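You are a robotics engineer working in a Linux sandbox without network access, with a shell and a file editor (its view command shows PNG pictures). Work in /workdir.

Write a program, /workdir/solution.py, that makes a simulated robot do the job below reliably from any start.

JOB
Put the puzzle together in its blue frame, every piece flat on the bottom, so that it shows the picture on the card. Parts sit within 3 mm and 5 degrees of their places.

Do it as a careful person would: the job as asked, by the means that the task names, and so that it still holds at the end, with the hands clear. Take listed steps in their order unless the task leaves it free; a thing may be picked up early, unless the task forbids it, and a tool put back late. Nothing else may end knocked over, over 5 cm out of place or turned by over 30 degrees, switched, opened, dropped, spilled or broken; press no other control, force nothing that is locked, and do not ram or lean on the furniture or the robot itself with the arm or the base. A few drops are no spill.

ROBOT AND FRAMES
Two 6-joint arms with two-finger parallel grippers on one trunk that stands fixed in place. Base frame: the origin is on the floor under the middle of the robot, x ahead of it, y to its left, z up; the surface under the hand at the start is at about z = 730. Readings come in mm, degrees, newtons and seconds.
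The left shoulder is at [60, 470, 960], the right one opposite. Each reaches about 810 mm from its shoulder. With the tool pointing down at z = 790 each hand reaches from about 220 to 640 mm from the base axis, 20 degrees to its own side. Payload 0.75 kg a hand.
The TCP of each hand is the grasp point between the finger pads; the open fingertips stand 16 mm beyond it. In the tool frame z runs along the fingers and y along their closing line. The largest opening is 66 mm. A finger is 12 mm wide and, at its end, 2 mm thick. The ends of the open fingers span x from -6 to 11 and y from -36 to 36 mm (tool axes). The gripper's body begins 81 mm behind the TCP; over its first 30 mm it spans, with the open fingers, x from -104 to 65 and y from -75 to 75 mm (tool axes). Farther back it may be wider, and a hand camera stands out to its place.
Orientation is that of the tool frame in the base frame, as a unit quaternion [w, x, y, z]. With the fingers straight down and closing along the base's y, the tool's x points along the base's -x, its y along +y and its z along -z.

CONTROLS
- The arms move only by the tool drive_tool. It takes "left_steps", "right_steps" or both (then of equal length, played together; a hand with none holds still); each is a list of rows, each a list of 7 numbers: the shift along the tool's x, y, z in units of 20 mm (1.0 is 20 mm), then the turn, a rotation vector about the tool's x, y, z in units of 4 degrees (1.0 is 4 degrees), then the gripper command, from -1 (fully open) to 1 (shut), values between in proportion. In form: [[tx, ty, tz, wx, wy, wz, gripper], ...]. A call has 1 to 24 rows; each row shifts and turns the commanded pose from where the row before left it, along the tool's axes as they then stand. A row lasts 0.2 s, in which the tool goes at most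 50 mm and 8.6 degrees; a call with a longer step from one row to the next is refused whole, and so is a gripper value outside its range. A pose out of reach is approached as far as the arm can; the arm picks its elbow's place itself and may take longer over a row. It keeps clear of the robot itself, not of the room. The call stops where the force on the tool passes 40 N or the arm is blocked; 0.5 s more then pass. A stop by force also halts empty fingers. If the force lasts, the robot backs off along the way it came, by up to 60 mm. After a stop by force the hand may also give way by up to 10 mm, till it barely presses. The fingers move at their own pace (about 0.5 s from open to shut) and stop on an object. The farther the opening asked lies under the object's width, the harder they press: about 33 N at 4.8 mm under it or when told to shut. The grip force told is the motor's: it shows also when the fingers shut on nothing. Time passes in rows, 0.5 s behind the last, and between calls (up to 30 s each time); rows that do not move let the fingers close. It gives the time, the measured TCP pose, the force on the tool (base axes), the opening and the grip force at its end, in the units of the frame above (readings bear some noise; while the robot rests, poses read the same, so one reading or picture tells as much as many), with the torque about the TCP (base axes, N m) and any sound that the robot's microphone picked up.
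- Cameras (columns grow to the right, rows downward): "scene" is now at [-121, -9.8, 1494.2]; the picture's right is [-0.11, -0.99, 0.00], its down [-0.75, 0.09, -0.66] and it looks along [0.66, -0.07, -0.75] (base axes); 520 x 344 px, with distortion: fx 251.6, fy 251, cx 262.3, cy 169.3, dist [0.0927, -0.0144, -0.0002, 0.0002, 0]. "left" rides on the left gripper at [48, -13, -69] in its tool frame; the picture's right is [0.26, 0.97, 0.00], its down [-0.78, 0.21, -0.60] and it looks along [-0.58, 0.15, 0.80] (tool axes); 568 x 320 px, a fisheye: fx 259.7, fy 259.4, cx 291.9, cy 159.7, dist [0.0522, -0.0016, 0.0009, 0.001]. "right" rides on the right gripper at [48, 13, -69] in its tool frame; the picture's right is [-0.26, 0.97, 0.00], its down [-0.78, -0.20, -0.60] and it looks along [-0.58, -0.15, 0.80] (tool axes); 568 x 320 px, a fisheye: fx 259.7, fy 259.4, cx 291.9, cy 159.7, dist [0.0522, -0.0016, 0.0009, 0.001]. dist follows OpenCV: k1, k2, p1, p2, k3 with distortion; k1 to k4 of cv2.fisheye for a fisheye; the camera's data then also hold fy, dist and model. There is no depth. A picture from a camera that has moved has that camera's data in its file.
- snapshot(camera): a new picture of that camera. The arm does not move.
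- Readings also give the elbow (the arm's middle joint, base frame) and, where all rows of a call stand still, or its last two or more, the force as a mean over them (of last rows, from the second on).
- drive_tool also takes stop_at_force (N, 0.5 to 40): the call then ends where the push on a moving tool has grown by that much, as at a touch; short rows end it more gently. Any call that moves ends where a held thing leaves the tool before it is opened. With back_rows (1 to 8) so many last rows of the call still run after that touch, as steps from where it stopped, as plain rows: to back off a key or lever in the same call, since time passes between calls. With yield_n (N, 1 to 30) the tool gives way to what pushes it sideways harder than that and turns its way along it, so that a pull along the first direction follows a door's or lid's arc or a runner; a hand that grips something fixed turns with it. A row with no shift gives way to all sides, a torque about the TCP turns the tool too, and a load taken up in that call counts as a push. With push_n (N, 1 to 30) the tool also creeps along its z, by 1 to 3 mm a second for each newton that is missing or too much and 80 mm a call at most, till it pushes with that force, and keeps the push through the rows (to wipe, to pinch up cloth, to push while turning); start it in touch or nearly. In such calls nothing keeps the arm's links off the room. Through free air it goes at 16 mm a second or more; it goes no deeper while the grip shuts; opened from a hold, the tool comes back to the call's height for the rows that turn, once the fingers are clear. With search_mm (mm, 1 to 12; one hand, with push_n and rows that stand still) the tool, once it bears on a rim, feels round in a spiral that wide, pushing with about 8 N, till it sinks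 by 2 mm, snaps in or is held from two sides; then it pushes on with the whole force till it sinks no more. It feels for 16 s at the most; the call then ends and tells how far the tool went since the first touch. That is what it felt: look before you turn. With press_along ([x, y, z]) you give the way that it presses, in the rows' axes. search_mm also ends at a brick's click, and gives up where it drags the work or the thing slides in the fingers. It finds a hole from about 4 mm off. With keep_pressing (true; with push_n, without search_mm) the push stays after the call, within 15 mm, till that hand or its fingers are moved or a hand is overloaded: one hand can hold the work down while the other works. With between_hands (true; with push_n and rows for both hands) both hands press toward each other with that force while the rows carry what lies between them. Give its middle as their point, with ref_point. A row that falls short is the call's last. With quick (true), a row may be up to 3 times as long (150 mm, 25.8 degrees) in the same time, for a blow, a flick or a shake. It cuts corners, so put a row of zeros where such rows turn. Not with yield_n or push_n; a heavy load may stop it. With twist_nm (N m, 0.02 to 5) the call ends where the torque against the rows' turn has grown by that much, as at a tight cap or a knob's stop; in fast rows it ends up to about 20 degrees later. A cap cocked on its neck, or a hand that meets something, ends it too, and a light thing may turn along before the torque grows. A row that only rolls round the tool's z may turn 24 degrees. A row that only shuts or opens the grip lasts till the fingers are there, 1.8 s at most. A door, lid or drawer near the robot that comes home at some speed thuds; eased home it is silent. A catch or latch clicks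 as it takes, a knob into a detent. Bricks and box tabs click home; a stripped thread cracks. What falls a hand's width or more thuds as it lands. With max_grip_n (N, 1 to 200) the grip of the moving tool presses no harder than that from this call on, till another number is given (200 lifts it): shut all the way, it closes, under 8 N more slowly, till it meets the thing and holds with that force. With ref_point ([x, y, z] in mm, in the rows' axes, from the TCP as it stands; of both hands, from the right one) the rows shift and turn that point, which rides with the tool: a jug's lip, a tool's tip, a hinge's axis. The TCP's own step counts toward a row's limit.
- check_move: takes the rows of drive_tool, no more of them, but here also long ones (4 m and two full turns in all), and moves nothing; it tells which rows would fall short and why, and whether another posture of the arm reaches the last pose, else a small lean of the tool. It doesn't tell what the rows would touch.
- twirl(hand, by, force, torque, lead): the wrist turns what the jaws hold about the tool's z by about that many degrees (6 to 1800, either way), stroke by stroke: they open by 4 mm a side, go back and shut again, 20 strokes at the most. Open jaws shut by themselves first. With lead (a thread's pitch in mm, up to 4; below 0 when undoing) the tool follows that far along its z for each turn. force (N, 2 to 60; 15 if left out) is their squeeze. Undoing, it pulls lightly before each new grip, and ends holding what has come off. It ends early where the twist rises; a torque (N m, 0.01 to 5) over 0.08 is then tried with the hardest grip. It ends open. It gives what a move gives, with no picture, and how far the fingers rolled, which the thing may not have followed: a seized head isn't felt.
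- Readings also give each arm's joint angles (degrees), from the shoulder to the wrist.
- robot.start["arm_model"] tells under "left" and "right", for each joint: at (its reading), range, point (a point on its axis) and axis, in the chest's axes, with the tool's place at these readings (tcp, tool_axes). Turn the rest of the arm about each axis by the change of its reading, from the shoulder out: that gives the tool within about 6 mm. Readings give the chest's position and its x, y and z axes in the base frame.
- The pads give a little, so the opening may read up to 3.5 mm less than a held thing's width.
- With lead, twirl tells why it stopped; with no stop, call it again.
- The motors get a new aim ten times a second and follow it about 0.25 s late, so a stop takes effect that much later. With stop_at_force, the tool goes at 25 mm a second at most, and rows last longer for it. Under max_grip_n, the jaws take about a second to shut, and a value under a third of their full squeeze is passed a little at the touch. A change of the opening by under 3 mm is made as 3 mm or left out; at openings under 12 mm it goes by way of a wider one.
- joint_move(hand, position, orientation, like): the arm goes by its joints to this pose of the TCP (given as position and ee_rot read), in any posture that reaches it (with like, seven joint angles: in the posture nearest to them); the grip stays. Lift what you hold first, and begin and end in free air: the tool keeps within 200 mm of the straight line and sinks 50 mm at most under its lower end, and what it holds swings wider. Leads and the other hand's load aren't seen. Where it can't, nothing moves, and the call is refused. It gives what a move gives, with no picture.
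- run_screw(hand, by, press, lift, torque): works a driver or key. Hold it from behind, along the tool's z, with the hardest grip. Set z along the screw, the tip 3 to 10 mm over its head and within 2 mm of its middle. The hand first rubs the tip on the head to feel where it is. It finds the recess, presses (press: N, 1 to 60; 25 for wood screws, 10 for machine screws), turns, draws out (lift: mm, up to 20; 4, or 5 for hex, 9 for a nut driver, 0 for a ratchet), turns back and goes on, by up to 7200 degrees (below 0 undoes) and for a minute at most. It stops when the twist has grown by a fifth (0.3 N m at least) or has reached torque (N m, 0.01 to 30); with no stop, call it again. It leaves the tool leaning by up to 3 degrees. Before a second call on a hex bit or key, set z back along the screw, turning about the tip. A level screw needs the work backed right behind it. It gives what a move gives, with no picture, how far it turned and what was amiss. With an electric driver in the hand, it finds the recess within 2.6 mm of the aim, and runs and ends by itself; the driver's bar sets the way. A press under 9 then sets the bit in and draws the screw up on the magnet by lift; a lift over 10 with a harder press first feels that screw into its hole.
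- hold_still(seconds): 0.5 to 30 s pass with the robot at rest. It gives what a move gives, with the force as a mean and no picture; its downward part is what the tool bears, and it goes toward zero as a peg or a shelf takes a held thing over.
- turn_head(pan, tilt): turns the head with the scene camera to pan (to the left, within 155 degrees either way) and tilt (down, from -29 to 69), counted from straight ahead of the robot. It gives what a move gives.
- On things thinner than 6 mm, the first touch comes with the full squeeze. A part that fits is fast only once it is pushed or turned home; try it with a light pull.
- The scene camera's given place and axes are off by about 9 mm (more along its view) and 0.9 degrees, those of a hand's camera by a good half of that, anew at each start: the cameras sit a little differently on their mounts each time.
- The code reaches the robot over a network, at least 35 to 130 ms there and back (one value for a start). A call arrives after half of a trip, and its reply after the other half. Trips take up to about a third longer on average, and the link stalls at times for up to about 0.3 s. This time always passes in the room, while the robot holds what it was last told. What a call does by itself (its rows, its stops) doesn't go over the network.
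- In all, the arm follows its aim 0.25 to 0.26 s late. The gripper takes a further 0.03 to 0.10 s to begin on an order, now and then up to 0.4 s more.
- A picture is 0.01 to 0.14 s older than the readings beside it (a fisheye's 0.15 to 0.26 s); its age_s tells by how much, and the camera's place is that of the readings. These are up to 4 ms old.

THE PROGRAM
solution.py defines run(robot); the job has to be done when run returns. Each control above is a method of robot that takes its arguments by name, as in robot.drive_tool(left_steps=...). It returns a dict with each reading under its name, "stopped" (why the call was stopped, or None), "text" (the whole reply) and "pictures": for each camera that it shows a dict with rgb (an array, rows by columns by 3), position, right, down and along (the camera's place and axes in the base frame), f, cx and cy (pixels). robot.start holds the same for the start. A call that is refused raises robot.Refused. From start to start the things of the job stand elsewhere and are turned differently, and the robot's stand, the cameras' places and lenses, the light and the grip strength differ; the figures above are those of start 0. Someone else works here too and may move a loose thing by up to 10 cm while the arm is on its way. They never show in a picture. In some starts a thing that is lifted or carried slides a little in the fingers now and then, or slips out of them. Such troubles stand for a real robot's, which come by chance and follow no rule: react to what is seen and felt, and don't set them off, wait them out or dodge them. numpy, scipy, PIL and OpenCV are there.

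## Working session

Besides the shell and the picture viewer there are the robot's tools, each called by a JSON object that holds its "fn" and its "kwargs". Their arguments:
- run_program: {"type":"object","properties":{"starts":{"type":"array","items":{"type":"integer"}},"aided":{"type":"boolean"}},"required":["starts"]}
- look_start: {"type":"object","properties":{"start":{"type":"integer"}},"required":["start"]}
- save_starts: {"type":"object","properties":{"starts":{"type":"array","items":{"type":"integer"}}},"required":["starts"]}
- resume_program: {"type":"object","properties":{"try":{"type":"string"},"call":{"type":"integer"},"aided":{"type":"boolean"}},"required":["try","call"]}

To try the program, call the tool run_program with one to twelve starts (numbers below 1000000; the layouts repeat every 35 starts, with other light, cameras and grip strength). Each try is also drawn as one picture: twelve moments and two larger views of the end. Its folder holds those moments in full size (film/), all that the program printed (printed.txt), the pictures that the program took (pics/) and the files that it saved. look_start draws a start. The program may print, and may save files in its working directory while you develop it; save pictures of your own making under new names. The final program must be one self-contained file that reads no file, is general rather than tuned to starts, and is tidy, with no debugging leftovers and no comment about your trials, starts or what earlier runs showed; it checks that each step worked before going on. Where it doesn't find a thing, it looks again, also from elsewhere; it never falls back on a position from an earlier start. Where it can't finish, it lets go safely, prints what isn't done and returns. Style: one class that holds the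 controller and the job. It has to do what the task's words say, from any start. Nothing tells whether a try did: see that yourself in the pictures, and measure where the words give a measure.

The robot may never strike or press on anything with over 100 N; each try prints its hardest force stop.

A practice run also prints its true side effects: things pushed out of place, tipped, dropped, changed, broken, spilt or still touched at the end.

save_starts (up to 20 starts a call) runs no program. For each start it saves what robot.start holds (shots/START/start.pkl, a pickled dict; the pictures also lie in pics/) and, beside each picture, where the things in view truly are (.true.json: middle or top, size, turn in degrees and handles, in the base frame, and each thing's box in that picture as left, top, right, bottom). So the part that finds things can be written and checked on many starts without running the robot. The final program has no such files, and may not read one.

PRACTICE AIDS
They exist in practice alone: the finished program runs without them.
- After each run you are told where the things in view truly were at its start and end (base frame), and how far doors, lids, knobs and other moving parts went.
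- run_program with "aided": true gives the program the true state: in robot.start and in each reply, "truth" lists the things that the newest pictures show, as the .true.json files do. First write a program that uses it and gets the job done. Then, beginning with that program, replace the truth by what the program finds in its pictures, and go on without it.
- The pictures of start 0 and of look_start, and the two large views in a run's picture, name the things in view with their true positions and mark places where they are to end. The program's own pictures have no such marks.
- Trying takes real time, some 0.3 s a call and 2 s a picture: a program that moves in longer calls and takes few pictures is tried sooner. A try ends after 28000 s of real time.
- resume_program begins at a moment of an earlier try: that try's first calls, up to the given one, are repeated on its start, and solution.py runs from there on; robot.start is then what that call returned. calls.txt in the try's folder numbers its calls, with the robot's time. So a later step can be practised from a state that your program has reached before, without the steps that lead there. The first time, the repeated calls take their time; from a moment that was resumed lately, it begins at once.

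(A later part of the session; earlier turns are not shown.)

```bash
cd /workdir/dev; cat src/10_motion.py src/20_vision.py
```

```text
class PuzzleJob:
    """The controller of both arms, what their cameras make out, and the job's steps."""

    def __init__(self, robot):
        self.robot = robot
        self.picture = harbour_picture()
        self.inside_edges = picture_edges(self.picture)
        self.models = [piece_model(piece, self.picture, self.inside_edges) for piece in PIECES]
        self.rim_edges = make_edges(*along_polygon(box(*-RIM_OUTER, *RIM_OUTER), 2), FRAME_BLUE, z=RIM_Z)
        self.templates = self.make_templates()
        self.frame = None  # its pose
        self.card = None  # the pose of its picture
        self.loose = {}  # piece: where it was last seen, and how surely
        self.placed = {}  # piece: its pose in the frame
        self.failures = []  # grips that didn't work
        self.arms = {hand: SimpleNamespace(
            hand=hand, offsets=np.zeros(6), slack=np.zeros(6), command=-1.0, tints=[], held=None,
            parked=False) for hand in SHOULDERS}
        self.take_readings(robot.start)
        for arm in self.arms.values():
            arm.aim = arm.joints.copy()
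            shot = robot.start["pictures"][arm.hand]
            axes = np.array([shot["right"], shot["down"], shot["along"]]).T
            camera = pose(shot["position"], Rotation.from_matrix(axes).as_matrix())
            arm.mount = inverse(self.tool(arm)) @ camera

    # ---- Moving the arms ----

    def take_readings(self, reply):
        for hand, arm in self.arms.items():
            rotation = Rotation.from_quat(np.roll(reply[f"{hand}_ee_rot"], -1)).as_matrix()
            arm.joints = backward(hand, pose(reply[f"{hand}_position"], rotation))
            arm.opening = reply[f"{hand}_gripper_width"]

    def tool(self, arm):
        """Where the tool truly is: the readings, less the joints' estimated errors."""
        return forward(arm.hand, arm.joints + arm.offsets)

    def drive(self, arm, aims, rest=0, **options):
        """Lead the commanded pose through these joint aims. False if the arm was stopped."""
        poses = [forward(arm.hand, joints) for joints in [arm.aim, *aims]]
        rows = self.rows_between(poses, arm.command) + [[0] * 6 + [arm.command]] * rest
        before, finished = arm.joints, True
        for first in range(0, len(rows), 24):
            reply = self.robot.drive_tool(**{f"{arm.hand}_steps": rows[first:first + 24]}, **options)
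            self.take_readings(reply)
            if reply["stopped"] or "short" in reply["text"]:
                finished = False
                break
        if not finished:
            arm.aim, arm.slack = arm.joints.copy(), np.zeros(6)
        elif aims:
            went = arm.joints - before
            slack = np.clip(arm.slack + aims[-1] - arm.aim - went, -STICTION, STICTION)
            arm.aim, arm.slack = aims[-1], np.where(abs(went) > 0.12, np.sign(went) * STICTION, slack)
        return finished

    @staticmethod
    def rows_between(poses, command):
        steps = [change_of(inverse(a) @ b, np.zeros(3)) for a, b in zip(poses, poses[1:])]
        return [[*(step[:3] / 20).tolist(), *(step[3:] / 4).tolist(), command] for step in steps]

    def set_opening(self, arm, opening):
        arm.command = float(np.clip(1 - 2 * opening / FULL_OPENING, -1, 1))
        self.drive(arm, [], rest=2)

    def step(self, arm, goal, pace=12.0):
        """A short straight move to a true pose, allowing for each joint's stiction."""
        needed = backward(arm.hand, goal) - arm.offsets - arm.joints
        wanted = abs(needed) > (0.015, 0.015, 0.02, 0.04, 0.04, 0.12)
        take_up = np.sign(needed) * STICTION * wanted - arm.slack
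        change = change_of(goal @ inverse(self.tool(arm)), goal[:3, 3])
        count = int(max(np.linalg.norm(change[:3]) / pace, np.linalg.norm(change[3:]) / 4)) + 1
        aims = [arm.aim + take_up + needed * wanted * part / count for part in range(1, count + 1)]
        return self.drive(arm, aims, rest=int(count > 1))

    def clearance(self, tool):
        """How far the hand stays from the card."""
        body = apply(tool, HAND_BODY)
        if self.card is None:
            return max(body[:, 2].min() - CARD_TOP, 500 - body[:, 0].max())
        local = apply(inverse(self.card), body)
        return max(body[:, 2].min() - CARD_TOP, local[:, 2].min(),
                   local[:, 0].min() - 155, -155 - local[:, 0].max())

    def reachable(self, hand, tool, margin):
        """The joint angles for a pose if they keep a margin from their limits, else None."""
        joints = backward(hand, tool)
        room = np.r_[joints - JOINT_RANGES[0], JOINT_RANGES[1] - joints + self.arms[hand].offsets]
        return joints if room.min() > margin else None

    def leg(self, hand, start, end):
        """Joint angles that take the fingertips straight from pose to pose, or None."""
        first, last = backward(hand, start), backward(hand, end)
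        tips = apply(start, TIP), apply(end, TIP)
        swing = np.linalg.norm(change_of(end @ inverse(start), TIP)[3:])
        count = int(max(np.linalg.norm(tips[1] - tips[0]) / 35, swing / 7)) + 1
        least_room = min(10, self.clearance(start), self.clearance(end)) - 1
        while True:
            tools = [start]
            for part in np.arange(1, count + 1) / count:
                rotation = forward(hand, first + part * (last - first))[:3, :3]
                tools.append(pose(tips[0] + part * (tips[1] - tips[0]) - rotation @ TIP, rotation))
            rows = np.array(self.rows_between(tools, 0))
            if np.linalg.norm(rows[:, 3:6], axis=1).max() < 1.8:
                break
            count += 1 + count // 8
        path = [self.reachable(hand, tool, 1.0) for tool in tools[1:]]
        blocked = any(joints is None for joints in path)
        return None if blocked or min(map(self.clearance, tools)) < least_room else path

    def route(self, hand, start, goal):
        """A path that rises clear of the pieces, crosses over and comes down, or None."""
        def above(tool, height):
            return raised(tool, max(0.0, height - apply(tool, TIP)[2]))

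        def drawn_in(tool):
            joints = backward(hand, tool)
            joints[1:5] = 20, 95, 0, 65
            return forward(hand, joints)

        up, over = above(start, CARRY_HEIGHT), above(goal, CARRY_HEIGHT)
        for detour in ([], [above(up, 880), above(over, 880)], [drawn_in(goal)],
                       [drawn_in(start), drawn_in(goal)]):
            stops = [start, up, *detour, over, goal]
            legs = [self.leg(hand, a, b) for a, b in zip(stops, stops[1:]) if not np.allclose(a, b)]
            if all(legs):
                return [joints for leg in legs for joints in leg]
        return None

    def travel(self, arm, goal):
        """Take the tool to a true pose, with the other arm out of the way."""
        for other in self.arms.values():
            if other is not arm and not other.parked:
                self.park(other)
        arm.parked = False
        return self.follow(arm, self.route(arm.hand, self.tool(arm), goal))

    def follow(self, arm, path):
        if not path:
            return path is not None
        path = np.array([arm.joints] + [joints - arm.offsets for joints in path])
        aims, lead = [], arm.aim - arm.joints
        for joints, heading in zip(path[1:], np.diff(path, axis=0)):
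            lead = lead + 0.6 * (np.where(abs(heading) > 0.05, np.sign(heading) * STICTION, lead) - lead)
            aims.append(joints + lead)
        finished = self.drive(arm, aims, rest=1)
        if finished:
            arm.slack = np.clip(lead, -STICTION, STICTION)
        return finished

    def park(self, arm):
        joints = np.array([-8 if arm.hand == "left" else -12, 0, 95, 0, 80, 0], float)
        joints[5] = np.clip(arm.joints[5], -100, 100)
        goal = forward(arm.hand, joints)
        arm.parked = self.follow(arm, self.route(arm.hand, self.tool(arm), goal))

    def viewpoints(self, arm, target, distance, leans):
        """Reachable tool poses whose camera has a point in clear view, by heading and lean."""
        sight = np.array([-np.sin(np.radians(17)), 0, np.cos(np.radians(17))])
        found = {}
        for heading, lean in itertools.product(range(-180, 180, 45), leans):
            rotation = upright(heading, lean)
            tool = pose(target - rotation @ (arm.mount[:3, 3] + distance * sight), rotation)
            if (self.reachable(arm.hand, tool, 8.0) is not None and self.clearance(tool) > 20
                    and apply(tool, HAND_BODY)[:, 0].min() > 175):
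                found[heading, lean] = tool
        return found

    # ---- Reading the pictures ----

    def look(self, arm):
        """A new view from the arm's camera, with its colour cast taken out."""
        shot = self.robot.snapshot(camera=arm.hand)["pictures"][arm.hand]
        return self.make_view(arm, shot)

    def make_view(self, arm, shot):
        rgb = np.asarray(shot["rgb"], np.float32)
        pixels = rgb[::4, ::4].reshape(-1, 3)
        hue = chroma(pixels)
        plain = ((pixels.min(1) > 120) & (pixels.max(1) < 250)
                 & (abs(hue[:, 0] - 0.05) < 0.09) & (abs(hue[:, 1]) < 0.05))
        if plain.sum() > 500 and len(arm.tints) < 12:
            arm.tints.append(np.median(unit(pixels[plain]), 0) / unit(np.array([1.06, 1.02, 0.92])))
        if arm.tints:
            rgb = rgb / np.median(arm.tints, 0).astype(np.float32)
        view = SimpleNamespace(
            arm=arm, shot=shot, rgb=rgb, hue=chroma(rgb), joints=arm.joints, camera=self.tool(arm) @ arm.mount,
            middle=np.array([shot["cx"], shot["cy"]]), focal=np.array([shot["f"], shot["fy"]]),
            distortion=np.r_[np.asarray(shot["dist"])[3::-1], 1])
        view.free = np.zeros(rgb.shape[:2], np.uint8)
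        cv2.circle(view.free, tuple(view.middle.astype(int).tolist()), 285, 1, -1)
        lengths = np.arange(0, 81, 5)
        for side in (1, -1):
            outline = np.r_[finger_line("front", arm.opening, side, lengths[::-1]),
                            finger_line("back", arm.opening, side, lengths)]
            self.hide(view, project(view, apply(self.tool(arm), outline)))
        return view

    @staticmethod
    def hide(view, pixels):
        """Mark a polygon of the view, with a small border, as not to be read."""
        polygon = [np.round(pixels).astype(np.int32)]
        view.free = view.free.copy()
        cv2.fillPoly(view.free, polygon, 0)
        cv2.polylines(view.free, polygon, True, 0, 5)

    @staticmethod
    def colour_edges(profile, slope, edges):
        """How well each step along the search lines passes from the inner to the outer colour."""
        hue = chroma(profile)
        inside, outside = np.roll(hue, 4, 1), np.roll(hue, -4, 1)
        inner, outer = edges["inner"][:, None], edges["outer"][:, None]
        differs = 1 - np.exp(-((inside - outside) ** 2).sum(-1) / 0.08 ** 2)
        strength = np.linalg.norm(slope, axis=2) + abs(slope[..., 0] - slope[..., 2])
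        fits = np.where(np.isnan(outer[..., 0]), differs, likeness(outside, np.nan_to_num(outer)))
        return strength, likeness(inside, inner) * fits

    @staticmethod
    def dark_edges(profile, slope, edges):
        """How well each step along the search lines passes from a dark finger to the light."""
        return np.maximum(slope.mean(2), 0), np.roll(profile.max(2), 5, 1) < 100

    def find_edges(self, view, edges, reach, judge):
        """For each modelled edge: its pixel, the direction across it, and the seen edge's offset."""
        pixels = project(view, edges["point"])
        across = unit(project(view, edges["point"] + 0.1 * edges["ahead"]) - pixels)[:, ::-1] * (1, -1)
        outward = project(view, edges["point"] + 0.1 * edges["normal"]) - pixels
        across *= np.sign((across * outward).sum(1, keepdims=True))
        steps = np.arange(-reach - 4, reach + 4.1, 0.5)
        lines = pixels[:, None] + steps[:, None] * across[:, None]
        profile = sample(view.rgb, lines)
        strength, fits = judge(profile, 2 * gaussian_filter1d(profile, 1.4, axis=1, order=1), edges)
        free = sample(view.free, lines) > 0
        peak = (strength >= np.roll(strength, 1, 1)) & (strength >= np.roll(strength, -1, 1))
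        score = np.minimum(strength, 60) * fits * peak * np.roll(free, 3, 1) * np.roll(free, -3, 1)
        score *= (abs(steps) <= reach) * np.exp(-0.5 * (steps / reach) ** 2)
        row, best = np.arange(len(edges)), np.clip(score.argmax(1), 1, len(steps) - 2)
        before, top, after = (strength[row, best + shift] for shift in (-1, 0, 1))
        offsets = steps[best] + 0.25 * (before - after) / np.minimum(before - 2 * top + after, -1e-6)
        found = (score[row, best] > 4) & (fits[row, best] > 0.25)
        return pixels, across, np.where(found, offsets, np.nan), free[:, len(steps) // 2]

    def fit(self, view, edges, start, freedom, reaches, judge=None):
        """Move a model from a pose till its edges lie on the view's.

        freedom: how far it may plausibly shift and turn, in its own axes. reaches: the search
        widths in pixels, from coarse to fine. The result has the pose, the number and the share of
        visible edge samples that fit, and how uncertain the position remains.
        """
        centre, change = edges["point"].mean(0), np.zeros(6)
        stiffness = np.diag(1 / np.square(np.asarray(freedom, float)))
        for reach in reaches:
            current = start @ nudge(change, centre)
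            placed = moved(edges, current)
            pixels, across, offsets, free = self.find_edges(view, placed, reach,
                                                            judge or self.colour_edges)
            found = ~np.isnan(offsets)
            points, offsets = edges["point"][found], offsets[found]
            slopes = np.stack([((project(view, apply(start @ nudge(change + 0.01 * axis, centre), points))
                                 - pixels[found]) * across[found]).sum(1) * 100
                               for axis in np.eye(6)], 1)
            noise, update = max(0.35, reach / 5), np.zeros(6)
            for loosen in (3, 2, 1.5, 1, 1, 1):
                misses = offsets - slopes @ update
                weights = 0.15 / (noise ** 2 + (misses / loosen) ** 2)
                information = slopes.T @ (slopes * weights[:, None]) + stiffness
                update = np.linalg.solve(information, slopes.T @ (offsets * weights) - stiffness @ change)
            change = change + update
        count = int((abs(offsets - slopes @ update) < 0.7).sum())
        return SimpleNamespace(pose=start @ nudge(change, centre), count=count,
                               support=count / max(free.sum(), 0.3 * len(edges)),
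                               doubt=np.sqrt(np.diag(np.linalg.inv(information))))

    @staticmethod
    def best_pose(view, features, points, expected, poses):
        """Among many poses of a model, the one where the view best agrees with its colours."""
        expected = expected - expected.mean(0)
        features = cv2.GaussianBlur(features, (0, 0), 2.5).reshape(*view.free.shape, -1)
        features = features * view.free[..., None]
        scores = []
        for first in range(0, len(poses), 2000):
            batch = poses[first:first + 2000]
            places = np.einsum("nij,kj->nki", batch[:, :3, :3], points) + batch[:, None, :3, 3]
            seen = sample(features, project(view, places)).reshape(len(batch), len(points), -1)
            scores.append((seen * expected).sum((1, 2)))
        return poses[np.concatenate(scores).argmax()]

    def find_frame(self, view, near, spread):
        """Search around a pose for the blue rim. The fit, or None."""
        rim, beside = (along_polygon(box(-100 - out, -75 - out, 100 + out, 75 + out), 16)[0]
                       for out in (9.5, 30))
        within = along_polygon(box(-88, -63, 88, 63), 16)[0]
        for piece in self.placed:
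            within = within[painted(self.models[piece].mask, within) == 0]
        points = np.r_[rim, beside, within]
        expected = (np.arange(len(points)) < len(rim))[:, None] * 1.0
        shifts = np.arange(-spread, spread + 1, 10)
        poses = np.array([near @ pose((x, y, z), turn("z", yaw))
                          for yaw in range(-15, 16, 6) for z in (-20, 0, 20)
                          for x, y in grid(shifts, shifts)])
        start = self.best_pose(view, colour_features(view.hue)[..., 0],
                               np.c_[points, np.full(len(points), RIM_Z)], expected, poses)
        fit = self.fit(view, self.landmarks(), start, (30, 30, 30, 6, 6, 6), (16, 12, 8, 5, 3, 2))
        return fit if fit.support > 0.35 and fit.doubt.max() < 1.0 else None

    def landmarks(self):
        """The edges of the frame and of the pieces in it, in the puzzle's axes."""
        return np.concatenate([self.rim_edges] + [moved(self.models[piece].edges, place)
                                                  for piece, place in self.placed.items()])

    def find_card(self, view):
        """The pose of the card's picture, if the view shows the harbour on it, else None."""
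        points = grid(np.linspace(-92, 92, 13), np.linspace(-68, 68, 10), [0])
        expected = colour_features(chroma(painted(cv2.blur(self.picture, (60, 60)), points)))
        ahead, aside = self.frame[:2, 3]
        poses = np.array([pose((x, y, CARD_HEIGHT), turn("z", yaw - 90) @ turn("x", 90 - CARD_LEAN))
                          for yaw in range(-30, 31, 10) for x in np.arange(ahead + 200, ahead + 440, 15)
                          for y in np.arange(aside - 200, aside + 201, 12)])
        start = self.best_pose(view, colour_features(view.hue), points * CARD_SCALE, expected, poses)
        edges = self.inside_edges.copy()
        edges["point"] *= CARD_SCALE
        fit = self.fit(view, edges, start, (20, 20, 20, 4, 8, 3), (10, 8, 5, 3, 2))
        return fit.pose if fit.support > 0.3 else None

    def make_templates(self):
        """Every piece from above at 36 turns, 2.5 mm to the pixel: colours, and the area judged."""
        offsets = grid(np.arange(-18, 19), np.arange(-18, 19)) * 2.5
        features = colour_features(chroma(self.picture[::4, ::4]))
        colours, areas = [], []
        for model in self.models:
            mask = model.mask[::4, ::4]
            layers = np.dstack([features * mask[..., None], cv2.dilate(mask, np.ones((21, 21)))])
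            layers = cv2.GaussianBlur(layers, (0, 0), 3, borderType=cv2.BORDER_CONSTANT)
            for yaw in range(0, 360, 10):
                points = offsets @ turn("z", yaw)[:2, :2] + model.centre[:2]
                patch = sample(layers, (points * (2, -2) + (199.5, 149.5))[None])[0]
                distance = np.abs(points) - (100, 75)
                colours.append(patch[:, :3].T.ravel())
                areas.append(np.maximum(patch[:, 3], (distance.max(1) > -1) & (distance.max(1) < 5)
                                        & (np.abs(points - model.centre[:2]).max(1) < 32)))
        colours, areas = np.array(colours), np.array(areas, np.float32)
        return colours, areas, (colours.reshape(len(areas), 3, -1) ** 2).sum(1)

    def match_pieces(self, view, middle, half, pieces):
        """Where in an area the view looks like one of these pieces: (score, piece, pose), best first."""
        height = self.frame[2, 3] + BOARD_Z + THICKNESS - 2
        xs, ys = (np.arange(centre - size - 45, centre + size + 45, 2.5)
                  for centre, size in zip(middle, half))
        points = grid(xs, ys, [height]).reshape(len(xs), len(ys), 3)
        pixels = project(view, points)
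        sight = view.camera[:3, 3] - points
        free = (sample(view.free, pixels) > 0) & (sight[..., 2] > 0.45 * np.linalg.norm(sight, axis=2))
        overhang = points + sight * (PLATFORM_TOP - height) / max(sight[0, 0, 2], 100)
        free &= (overhang[..., 0] > PLATFORM_FRONT) & (points[..., 0] > PLATFORM_FRONT)
        free &= ~self.on_fixtures(points)
        blur = max(0.3, 250 / np.linalg.norm(view.camera[:3, 3] - (*middle, height)) - 0.4)
        features = sample(cv2.GaussianBlur(colour_features(view.hue), (0, 0), blur), pixels) * free[..., None]
        layers = np.dstack([features, (features ** 2).sum(2), free]).astype(np.float32)
        windows = np.lib.stride_tricks.sliding_window_view(layers, (37, 37), (0, 1))
        busy = cv2.blur(np.sqrt(layers[..., 3]), (13, 13))[18:-18, 18:-18]
        spots = np.argwhere((busy > 0.12) & (busy > 0.6 * cv2.dilate(busy, np.ones((13, 13)))))
        chosen = (np.array(pieces)[:, None] * 36 + np.arange(36)).ravel()
        colours, areas, energies = (part[chosen] for part in self.templates)
        scores = np.zeros((len(spots), len(chosen)), np.float32)
        for first in range(0, len(spots), 1000):
            patches = windows[tuple(spots[first:first + 1000].T)].reshape(-1, 5, 37 * 37)
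            agreement = patches[:, :3].reshape(len(patches), -1) @ colours.T
            shown = patches[:, 4] @ energies.T / energies.sum(1)
            norm = np.sqrt((patches[:, 3] @ areas.T + 2) * (shown * energies.sum(1) + 2))
            scores[first:first + 1000] = agreement / norm * np.minimum(1, 0.55 + 0.5 * shown)
        matches = []
        while scores.size and scores.max() > 0.66 and len(matches) < 30:
            spot, template = np.unravel_index(scores.argmax(), scores.shape)
            piece, yaw = divmod(int(chosen[template]), 36)
            place = pose(points[tuple(spots[spot] + 18)], turn("z", 10 * yaw))
            matches.append((float(scores[spot, template]), piece, place @ pose(-self.models[piece].centre)))
            near = np.linalg.norm(spots - spots[spot], axis=1) < 14
            rivals = scores[near]
            rivals[(rivals < scores[spot, template] - 0.06) | (chosen // 36 == piece)] = 0
            scores[near] = rivals
        return matches

    def on_fixtures(self, points):
        """Which points lie on the rim, on a piece in the frame, or at the card and behind it."""
        local = apply(inverse(self.frame), points)
        outside = (np.abs(local[..., :2]) - RIM_OUTER).max(-1)
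        covered = (outside < 4) & (outside > -21)
        for piece in self.placed:
            covered |= (outside < 0) & (painted(self.models[piece].mask, local) > 0)
        if self.card is not None:
            covered |= apply(inverse(self.card), points)[..., 2] < 5
        return covered

    def fit_piece(self, view, piece, start, coarse=True):
        """Fit a piece near a pose, trying tilted starts too if a level one doesn't do."""
        model = self.models[piece]
        scale = view.focal[0] / np.linalg.norm(apply(start, model.centre) - view.camera[:3, 3])
        reaches = [max(2.0, round(width * scale)) for width in (5, 3.5, 2, 1, 0.5)]
        best = None
        for tilt in ((0, 0), (13, 0), (-13, 0), (0, 13), (0, -13)):
            guess = start @ nudge((0, 0, 0, *tilt, 0), model.centre)
            fit = self.fit(view, model.edges, guess, (5, 5, 6, 5, 5, 6), reaches)
            if best is None or fit.support > best.support:
                best = fit
            if best.support > 0.7 or not coarse:
                break
        return best
```

```bash
cd /workdir/dev; cat src/30_survey.py src/40_plan.py
```

```text
    # ---- Getting to know the arms and the table ----

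    def calibrate_mount(self, arm, view):
        """Find where the camera sits on the hand from how it sees the fingertips."""
        edges, tool = finger_edges(arm.opening), self.tool(arm)
        view = SimpleNamespace(**{**vars(view), "free": np.ones_like(view.free)})
        light = np.minimum(view.rgb.max(2), 130) / 130
        aside = np.cross(edges["ahead"], unit(edges["point"] - arm.mount[:3, 3]))
        aside = unit(aside * (aside * edges["normal"]).sum(1, keepdims=True))
        sight = arm.mount[:3, :3] @ np.diag([1, 1, 2])
        poses = np.array([tool @ pose(sight @ shift) for shift in grid(*[np.arange(-10, 11)] * 3)])
        start = self.best_pose(view, light, np.r_[edges["point"] + 1.3 * aside, edges["point"] - 1.3 * aside],
                               np.repeat([[1.0], [-1.0]], len(edges), 0), poses)
        fit = self.fit(view, edges, start, (4, 4, 4, 0.4, 0.4, 0.4), (5, 3, 2, 2), self.dark_edges)
        if fit.support > 0.8:
            arm.mount = inverse(fit.pose) @ view.camera
        return fit.support > 0.8

    def sight_frame(self, arm, sightings, near, spread):
        """Look for the frame from where the arm is, and refine the arms' joint errors by it."""
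        view = self.look(arm)
        if not arm.mounted:
            arm.mounted = self.calibrate_mount(arm, view)
            view = self.make_view(arm, view.shot)
        fit = self.find_frame(view, near, spread)
        if fit:
            sightings.append((arm, arm.joints, inverse(view.camera) @ fit.pose))
            self.solve_offsets(sightings)
        return view, fit

    def solve_offsets(self, sightings):
        """The joint errors and the frame's pose that make all sightings of it agree."""
        def unpack(values):
            offsets = dict(zip(self.arms, values[:12].reshape(2, 6)))
            return offsets, pose(values[12:15], turn("z", values[15]))

        def misses(values):
            offsets, frame = unpack(values)
            parts = [values[:12] / np.tile((1.2, 0.8, 0.8, 3, 2, 2.5), 2),
                     [(values[14] - FACE_HEIGHT) / 3, (values[15] + 90) / 4]]
            for arm, joints, seen in sightings:
                found = forward(arm.hand, joints + offsets[arm.hand]) @ arm.mount @ seen
                parts.append(change_of(inverse(frame) @ found, np.zeros(3)) / (2, 2, 1, 0.4, 0.4, 0.3))
            return np.concatenate(parts)

        arm, joints, seen = sightings[-1]
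        guess = (forward(arm.hand, joints + arm.offsets) @ arm.mount @ seen)[:3, 3]
        values = least_squares(misses, np.r_[np.zeros(12), guess, -90], loss="soft_l1", f_scale=2).x
        offsets, self.frame = unpack(values)
        for hand, arm in self.arms.items():
            arm.offsets = offsets[hand]

    def calibrate(self):
        """View the frame from several postures of each arm. The views, or None if it isn't found."""
        right, sightings, views = self.arms["right"], [], []
        for arm in self.arms.values():
            arm.mounted = False
            self.set_opening(arm, FULL_OPENING)
        for x, y in ((400, -180), (330, -80), (450, -300), (330, -400), (400, 0)):
            near = pose((x, y, FACE_HEIGHT), turn("z", -90))
            spots = self.viewpoints(right, near[:3, 3], 380, (15, 30, 45))
            if spots and self.travel(right, min(spots.values(), key=lambda tool: self.effort(right, tool))):
                view, fit = self.sight_frame(right, sightings, near, 150)
                if fit:
                    views.append(view)
                    break
        else:
            return None
        for arm in (right, self.arms["left"]):
            spots = self.viewpoints(arm, self.frame[:3, 3], 350, (0, 15, 30, 45, 60))
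            if len(spots) < 6:
                spots = self.viewpoints(arm, self.frame[:3, 3], 430, (15, 30, 40, 50, 60))
            spots = list(spots.values())
            for tool in self.spread_out(arm, spots, 4):
                if self.travel(arm, tool):
                    views.append(self.sight_frame(arm, sightings, self.frame, 70)[0])
        return views

    def effort(self, arm, tool):
        """Roughly how long the way to a pose is, in degrees of the joints."""
        return np.abs(backward(arm.hand, tool) - arm.joints) @ (2, 1, 1, 0.5, 0.5, 1)

    def spread_out(self, arm, tools, count):
        """Up to `count` of these poses that differ most, in an order that saves turning."""
        postures = np.array([backward(arm.hand, tool) for tool in tools]).reshape(-1, 6)
        weighted, chosen = postures * (2, 1, 1, 1, 1, 0.6), []
        for _ in range(min(count, len(tools))):
            others = weighted[chosen] if chosen else weighted.mean(0, keepdims=True)
            chosen.append(np.linalg.norm(weighted[:, None] - others, axis=2).min(1).argmax())
        chosen.sort(key=lambda index: postures[index, 5], reverse=bool(arm.joints[5] > 0))
        return [tools[index] for index in chosen]

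    def refresh(self, view):
        """Place an earlier view's camera by what is now known of its arm."""
        view.camera = forward(view.arm.hand, view.joints + view.arm.offsets) @ view.arm.mount
        return view

    def centre_of(self, piece):
        return apply(self.loose[piece].pose, self.models[piece].centre)

    def note_pieces(self, view, middle, half):
        """Enter the loose pieces that a view shows in an area. The fits, by piece."""
        wanted = [piece for piece in PIECES if piece not in self.placed
                  and not any(arm.held and arm.held.piece == piece for arm in self.arms.values())]
        found = []
        for score, piece, start in self.match_pieces(view, middle, half, wanted) if wanted else ():
            fit = self.fit_piece(view, piece, start, coarse=score > 0.75)
            if fit.support > 0.35:
                found.append((score + 0.3 * fit.support, piece, fit))
        fits = {}
        for quality, piece, fit in sorted(found, key=lambda each: -each[0]):
            centre = apply(fit.pose, self.models[piece].centre)
            rivals = [other for other in self.loose
                      if (other == piece) != (np.linalg.norm(self.centre_of(other) - centre) < 30)]
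            if piece in fits or quality < 0.9 or any(
                    other in fits or self.loose[other].quality > quality for other in rivals):
                continue
            for other in rivals:
                del self.loose[other]
            fits[piece], doubt = fit, fit.doubt[:3].max() + fit.doubt[3:].max()
            known = self.loose.get(piece)
            if known is None or doubt < known.doubt:
                self.loose[piece] = SimpleNamespace(pose=fit.pose, quality=quality, doubt=doubt)
            self.loose[piece].quality = max(quality, known.quality if known else 0)
        return fits

    def view_spot(self, target, distance, variant=0):
        """Look at a point with the nearer arm that can; variants look from other sides."""
        for arm in sorted(self.arms.values(), key=lambda arm: np.linalg.norm(SHOULDERS[arm.hand] - target)):
            spots = self.viewpoints(arm, target, distance, (0, 15, 30, 45))
            ranked = sorted(spots, key=lambda key: self.effort(arm, spots[key]) + 5 * abs(key[1] - 15))
            if ranked and self.travel(arm, spots[ranked[3 * variant % len(ranked)]]):
                return self.look(arm)
        return None

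    def survey(self, wanted):
        """Look over the table, from new sides each round, till these pieces are surely found."""
        def missing():
            return [piece for piece in wanted if piece not in self.placed
                    and (piece not in self.loose or self.loose[piece].quality < (1.0, 0.9)[variant > 0])]

        stations = [(-290, -130), (-350, 0), (-290, 140), (0, 160), (290, 140), (350, 0), (290, -130),
                    (0, -130)]
        if self.arms["left"].parked:
            stations.reverse()
        for variant in range(3):
            for x, y in stations:
                if not missing():
                    return
                target = apply(self.frame, (x, y, 0))
                target[0] = max(target[0], 250)
                view = self.view_spot(target, 300, variant)
                if view:
                    self.note_pieces(view, self.frame[:2, 3], (300, 500))
            stations.reverse()

    # ---- Planning a piece's way ----

    def strain(self, hand, tool):
        """The cost of working at a pose; infinite if it is out of reach or too near something."""
        joints = self.reachable(hand, tool, 3.0)
        if joints is None:
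            return np.inf
        body = apply(tool, HAND_BODY)[4:]
        room = min(self.clearance(tool), self.clearance(raised(tool, 40)))
        deck = np.maximum(body[:, 0] - PLATFORM_FRONT, body[:, 2] - PLATFORM_TOP - 15).min()
        if room < 12 or deck < -12 or self.scrapes(body):
            return np.inf
        return (max(joints[1] - 54, 0) / 7 + max(abs(joints[5]) - 150, 0) / 15
                + max(25 - joints[4], 0) / 8 + max(40 - room, 0) / 15 + max(30 - deck, 0) / 12)

    def scrapes(self, body):
        """Whether the lowest edge of a leaning hand's body comes too near what lies under it."""
        ends = body[np.argsort(body[:, 2])[:2]]
        if ends[0, 2] > FACE_HEIGHT + 18:
            return False
        edge = np.linspace(*ends, 7)
        local = apply(inverse(self.frame), edge)
        tops = np.where((np.abs(local[:, :2]) - RIM_OUTER).max(1) < 25, 0, BOARD_Z) + self.frame[2, 3]
        for piece, known in self.loose.items():
            near = np.linalg.norm((edge - self.centre_of(piece))[:, :2], axis=1) < 65
            tops[near] = np.maximum(tops[near], apply(known.pose, self.models[piece].outline)[:, 2].max())
        return (edge[:, 2] - tops).min() < 8

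    def finger_room(self, piece, tool, width):
        """The cost of the fingers coming down near other loose pieces."""
        fingers = apply(tool, grid((-5, 3, 11), np.outer((-1, 1), (width / 2 + 2, width / 2 + 9)).ravel(), [16]))
        room = np.inf
        for other, known in self.loose.items():
            if other != piece and np.linalg.norm(self.centre_of(other) - tool[:3, 3]) < 110:
                outline = apply(known.pose, self.models[other].outline)[:, :2].astype(np.float32)
                room = min(room, *(-cv2.pointPolygonTest(outline, point, True)
                                   for point in fingers[:, :2].tolist()))
        return 0 if room > 6 else min((6 - room) / 2, 8)

    def options(self, piece, place, choices, loose=True):
        """Of these (cost, arm, grip), those that work with the piece at a pose, cheapest first."""
        rated = []
        for cost, arm, grip in choices:
            tool = place @ grip.tool
            cost += self.strain(arm.hand, tool)
            if cost < np.inf:
                rated.append((cost + (self.finger_room(piece, tool, grip.width) if loose else 0), arm, grip))
        return sorted(rated, key=lambda each: each[0])

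    def choices(self, piece, grips):
        return [(grip.cost + 3 * self.failures.count((piece, arm.hand, id(grip))), arm, grip)
                for arm in self.arms.values() for grip in grips]

    def allowed(self, arm, tool):
        """Near the robot's own body, ask it whether the hand may go there with some room to spare."""
        if apply(tool, HAND_BODY)[:, 0].min() > PLATFORM_FRONT + 110:
            return True
        goal = backward(arm.hand, tool) - arm.offsets
        high = backward(arm.hand, pose((90, 0, 150)) @ tool)
        poses = [forward(arm.hand, arm.aim + part * (high - arm.aim)) for part in np.linspace(0, 1, 7)]
        poses += [pose(shift) @ forward(arm.hand, goal) for shift in ((0, 0, 55), (-5, 0, 20), (-5, 0, -6))]
        reply = self.robot.check_move(**{f"{arm.hand}_steps": self.rows_between(poses, arm.command)})
        return not re.search(r"short: row (\d+, )*[789]\b", reply["text"])

    def resting_places(self, piece):
        """Free flat spots on the board, or in the empty part of the frame, to put a piece down."""
        spots = []
        for x, y in grid(np.arange(-320, 321, 16), np.arange(-120, 121, 15)):
            if abs(x) < 49 and abs(y) < 23:
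                spot = np.array([x, y, 0.0])
                if any(np.linalg.norm(self.models[other].outline - spot, axis=1).min() < 55
                       or painted(self.models[other].mask, spot) for other in self.placed):
                    continue
            elif np.linalg.norm(np.maximum(np.abs((x, y)) - RIM_OUTER, 0)) > 64:
                spot = np.array([x, y, BOARD_Z + THICKNESS])
            else:
                continue
            spot = apply(self.frame, spot)
            if all(np.linalg.norm(apply(known.pose, self.models[other].outline) - spot, axis=1).min() > 52
                   for other, known in self.loose.items() if other != piece):
                spots.append(spot)
        return spots

    def plan(self, piece):
        """(arm, grip, resting pose) for the piece's next move; no resting pose means into the frame."""
        model, now = self.models[piece], self.loose[piece].pose
        behind = [normal for normal, _, joint in piece_sides(piece) if joint and joint[2] in self.placed]
        finishes = self.options(piece, self.frame, [
            (cost + 0.7 * (not any(normal @ grip.facing > 0.5 for normal in behind)), arm, grip)
            for cost, arm, grip in self.choices(piece, model.shallow_grips)], loose=False)
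        if not finishes:
            return None
        plans = [(cost, arm, grip, None) for cost, arm, grip in self.options(piece, now, finishes)]
        if not plans or plans[0][0] > finishes[0][0] + DETOUR_COST:
            starts = self.options(piece, now, self.choices(piece, model.deep_grips))
            hands = [SHOULDERS[each[1].hand] for each in starts[:1] + finishes[:1]]
            spots = sorted(self.resting_places(piece), key=lambda spot: max(
                abs(np.linalg.norm((spot - shoulder)[:2]) - 430) for shoulder in hands) + max(320 - spot[0], 0))
            for spot, yaw in itertools.product(spots[:12], range(0, 360, 30)):
                rest = pose(spot, turn("z", yaw)) @ pose(-model.centre)
                seconds = self.options(piece, rest, finishes[:16], loose=False)
                for cost, arm, grip in self.options(piece, rest, starts[:24], loose=False)[:4] if seconds else ():
                    plans.append((seconds[0][0] + DETOUR_COST + (cost - starts[0][0]) / 2, arm, grip, rest))
        refused = []
        for _, arm, grip, rest in sorted(plans, key=lambda each: each[0]):
            if (arm.hand, id(grip)) in refused:
                continue
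            if not self.allowed(arm, now @ grip.tool):
                refused.append((arm.hand, id(grip)))
            elif self.allowed(arm, (self.frame if rest is None else rest) @ grip.tool):
                return arm, grip, rest
        return None

    def next_move(self):
        """The piece to move next and its plan, or None.

        Pieces go in from the far left corner on, so that each meets two neighbours at most.
        """
        def out_of_turn(piece):
            return sum(joint[2] not in self.placed for _, _, joint in piece_sides(piece)[2:] if joint)

        for piece in sorted((piece for piece in ORDER if piece in self.loose), key=out_of_turn):
            plan = self.plan(piece)
            if plan:
                return piece, plan
        return None
```

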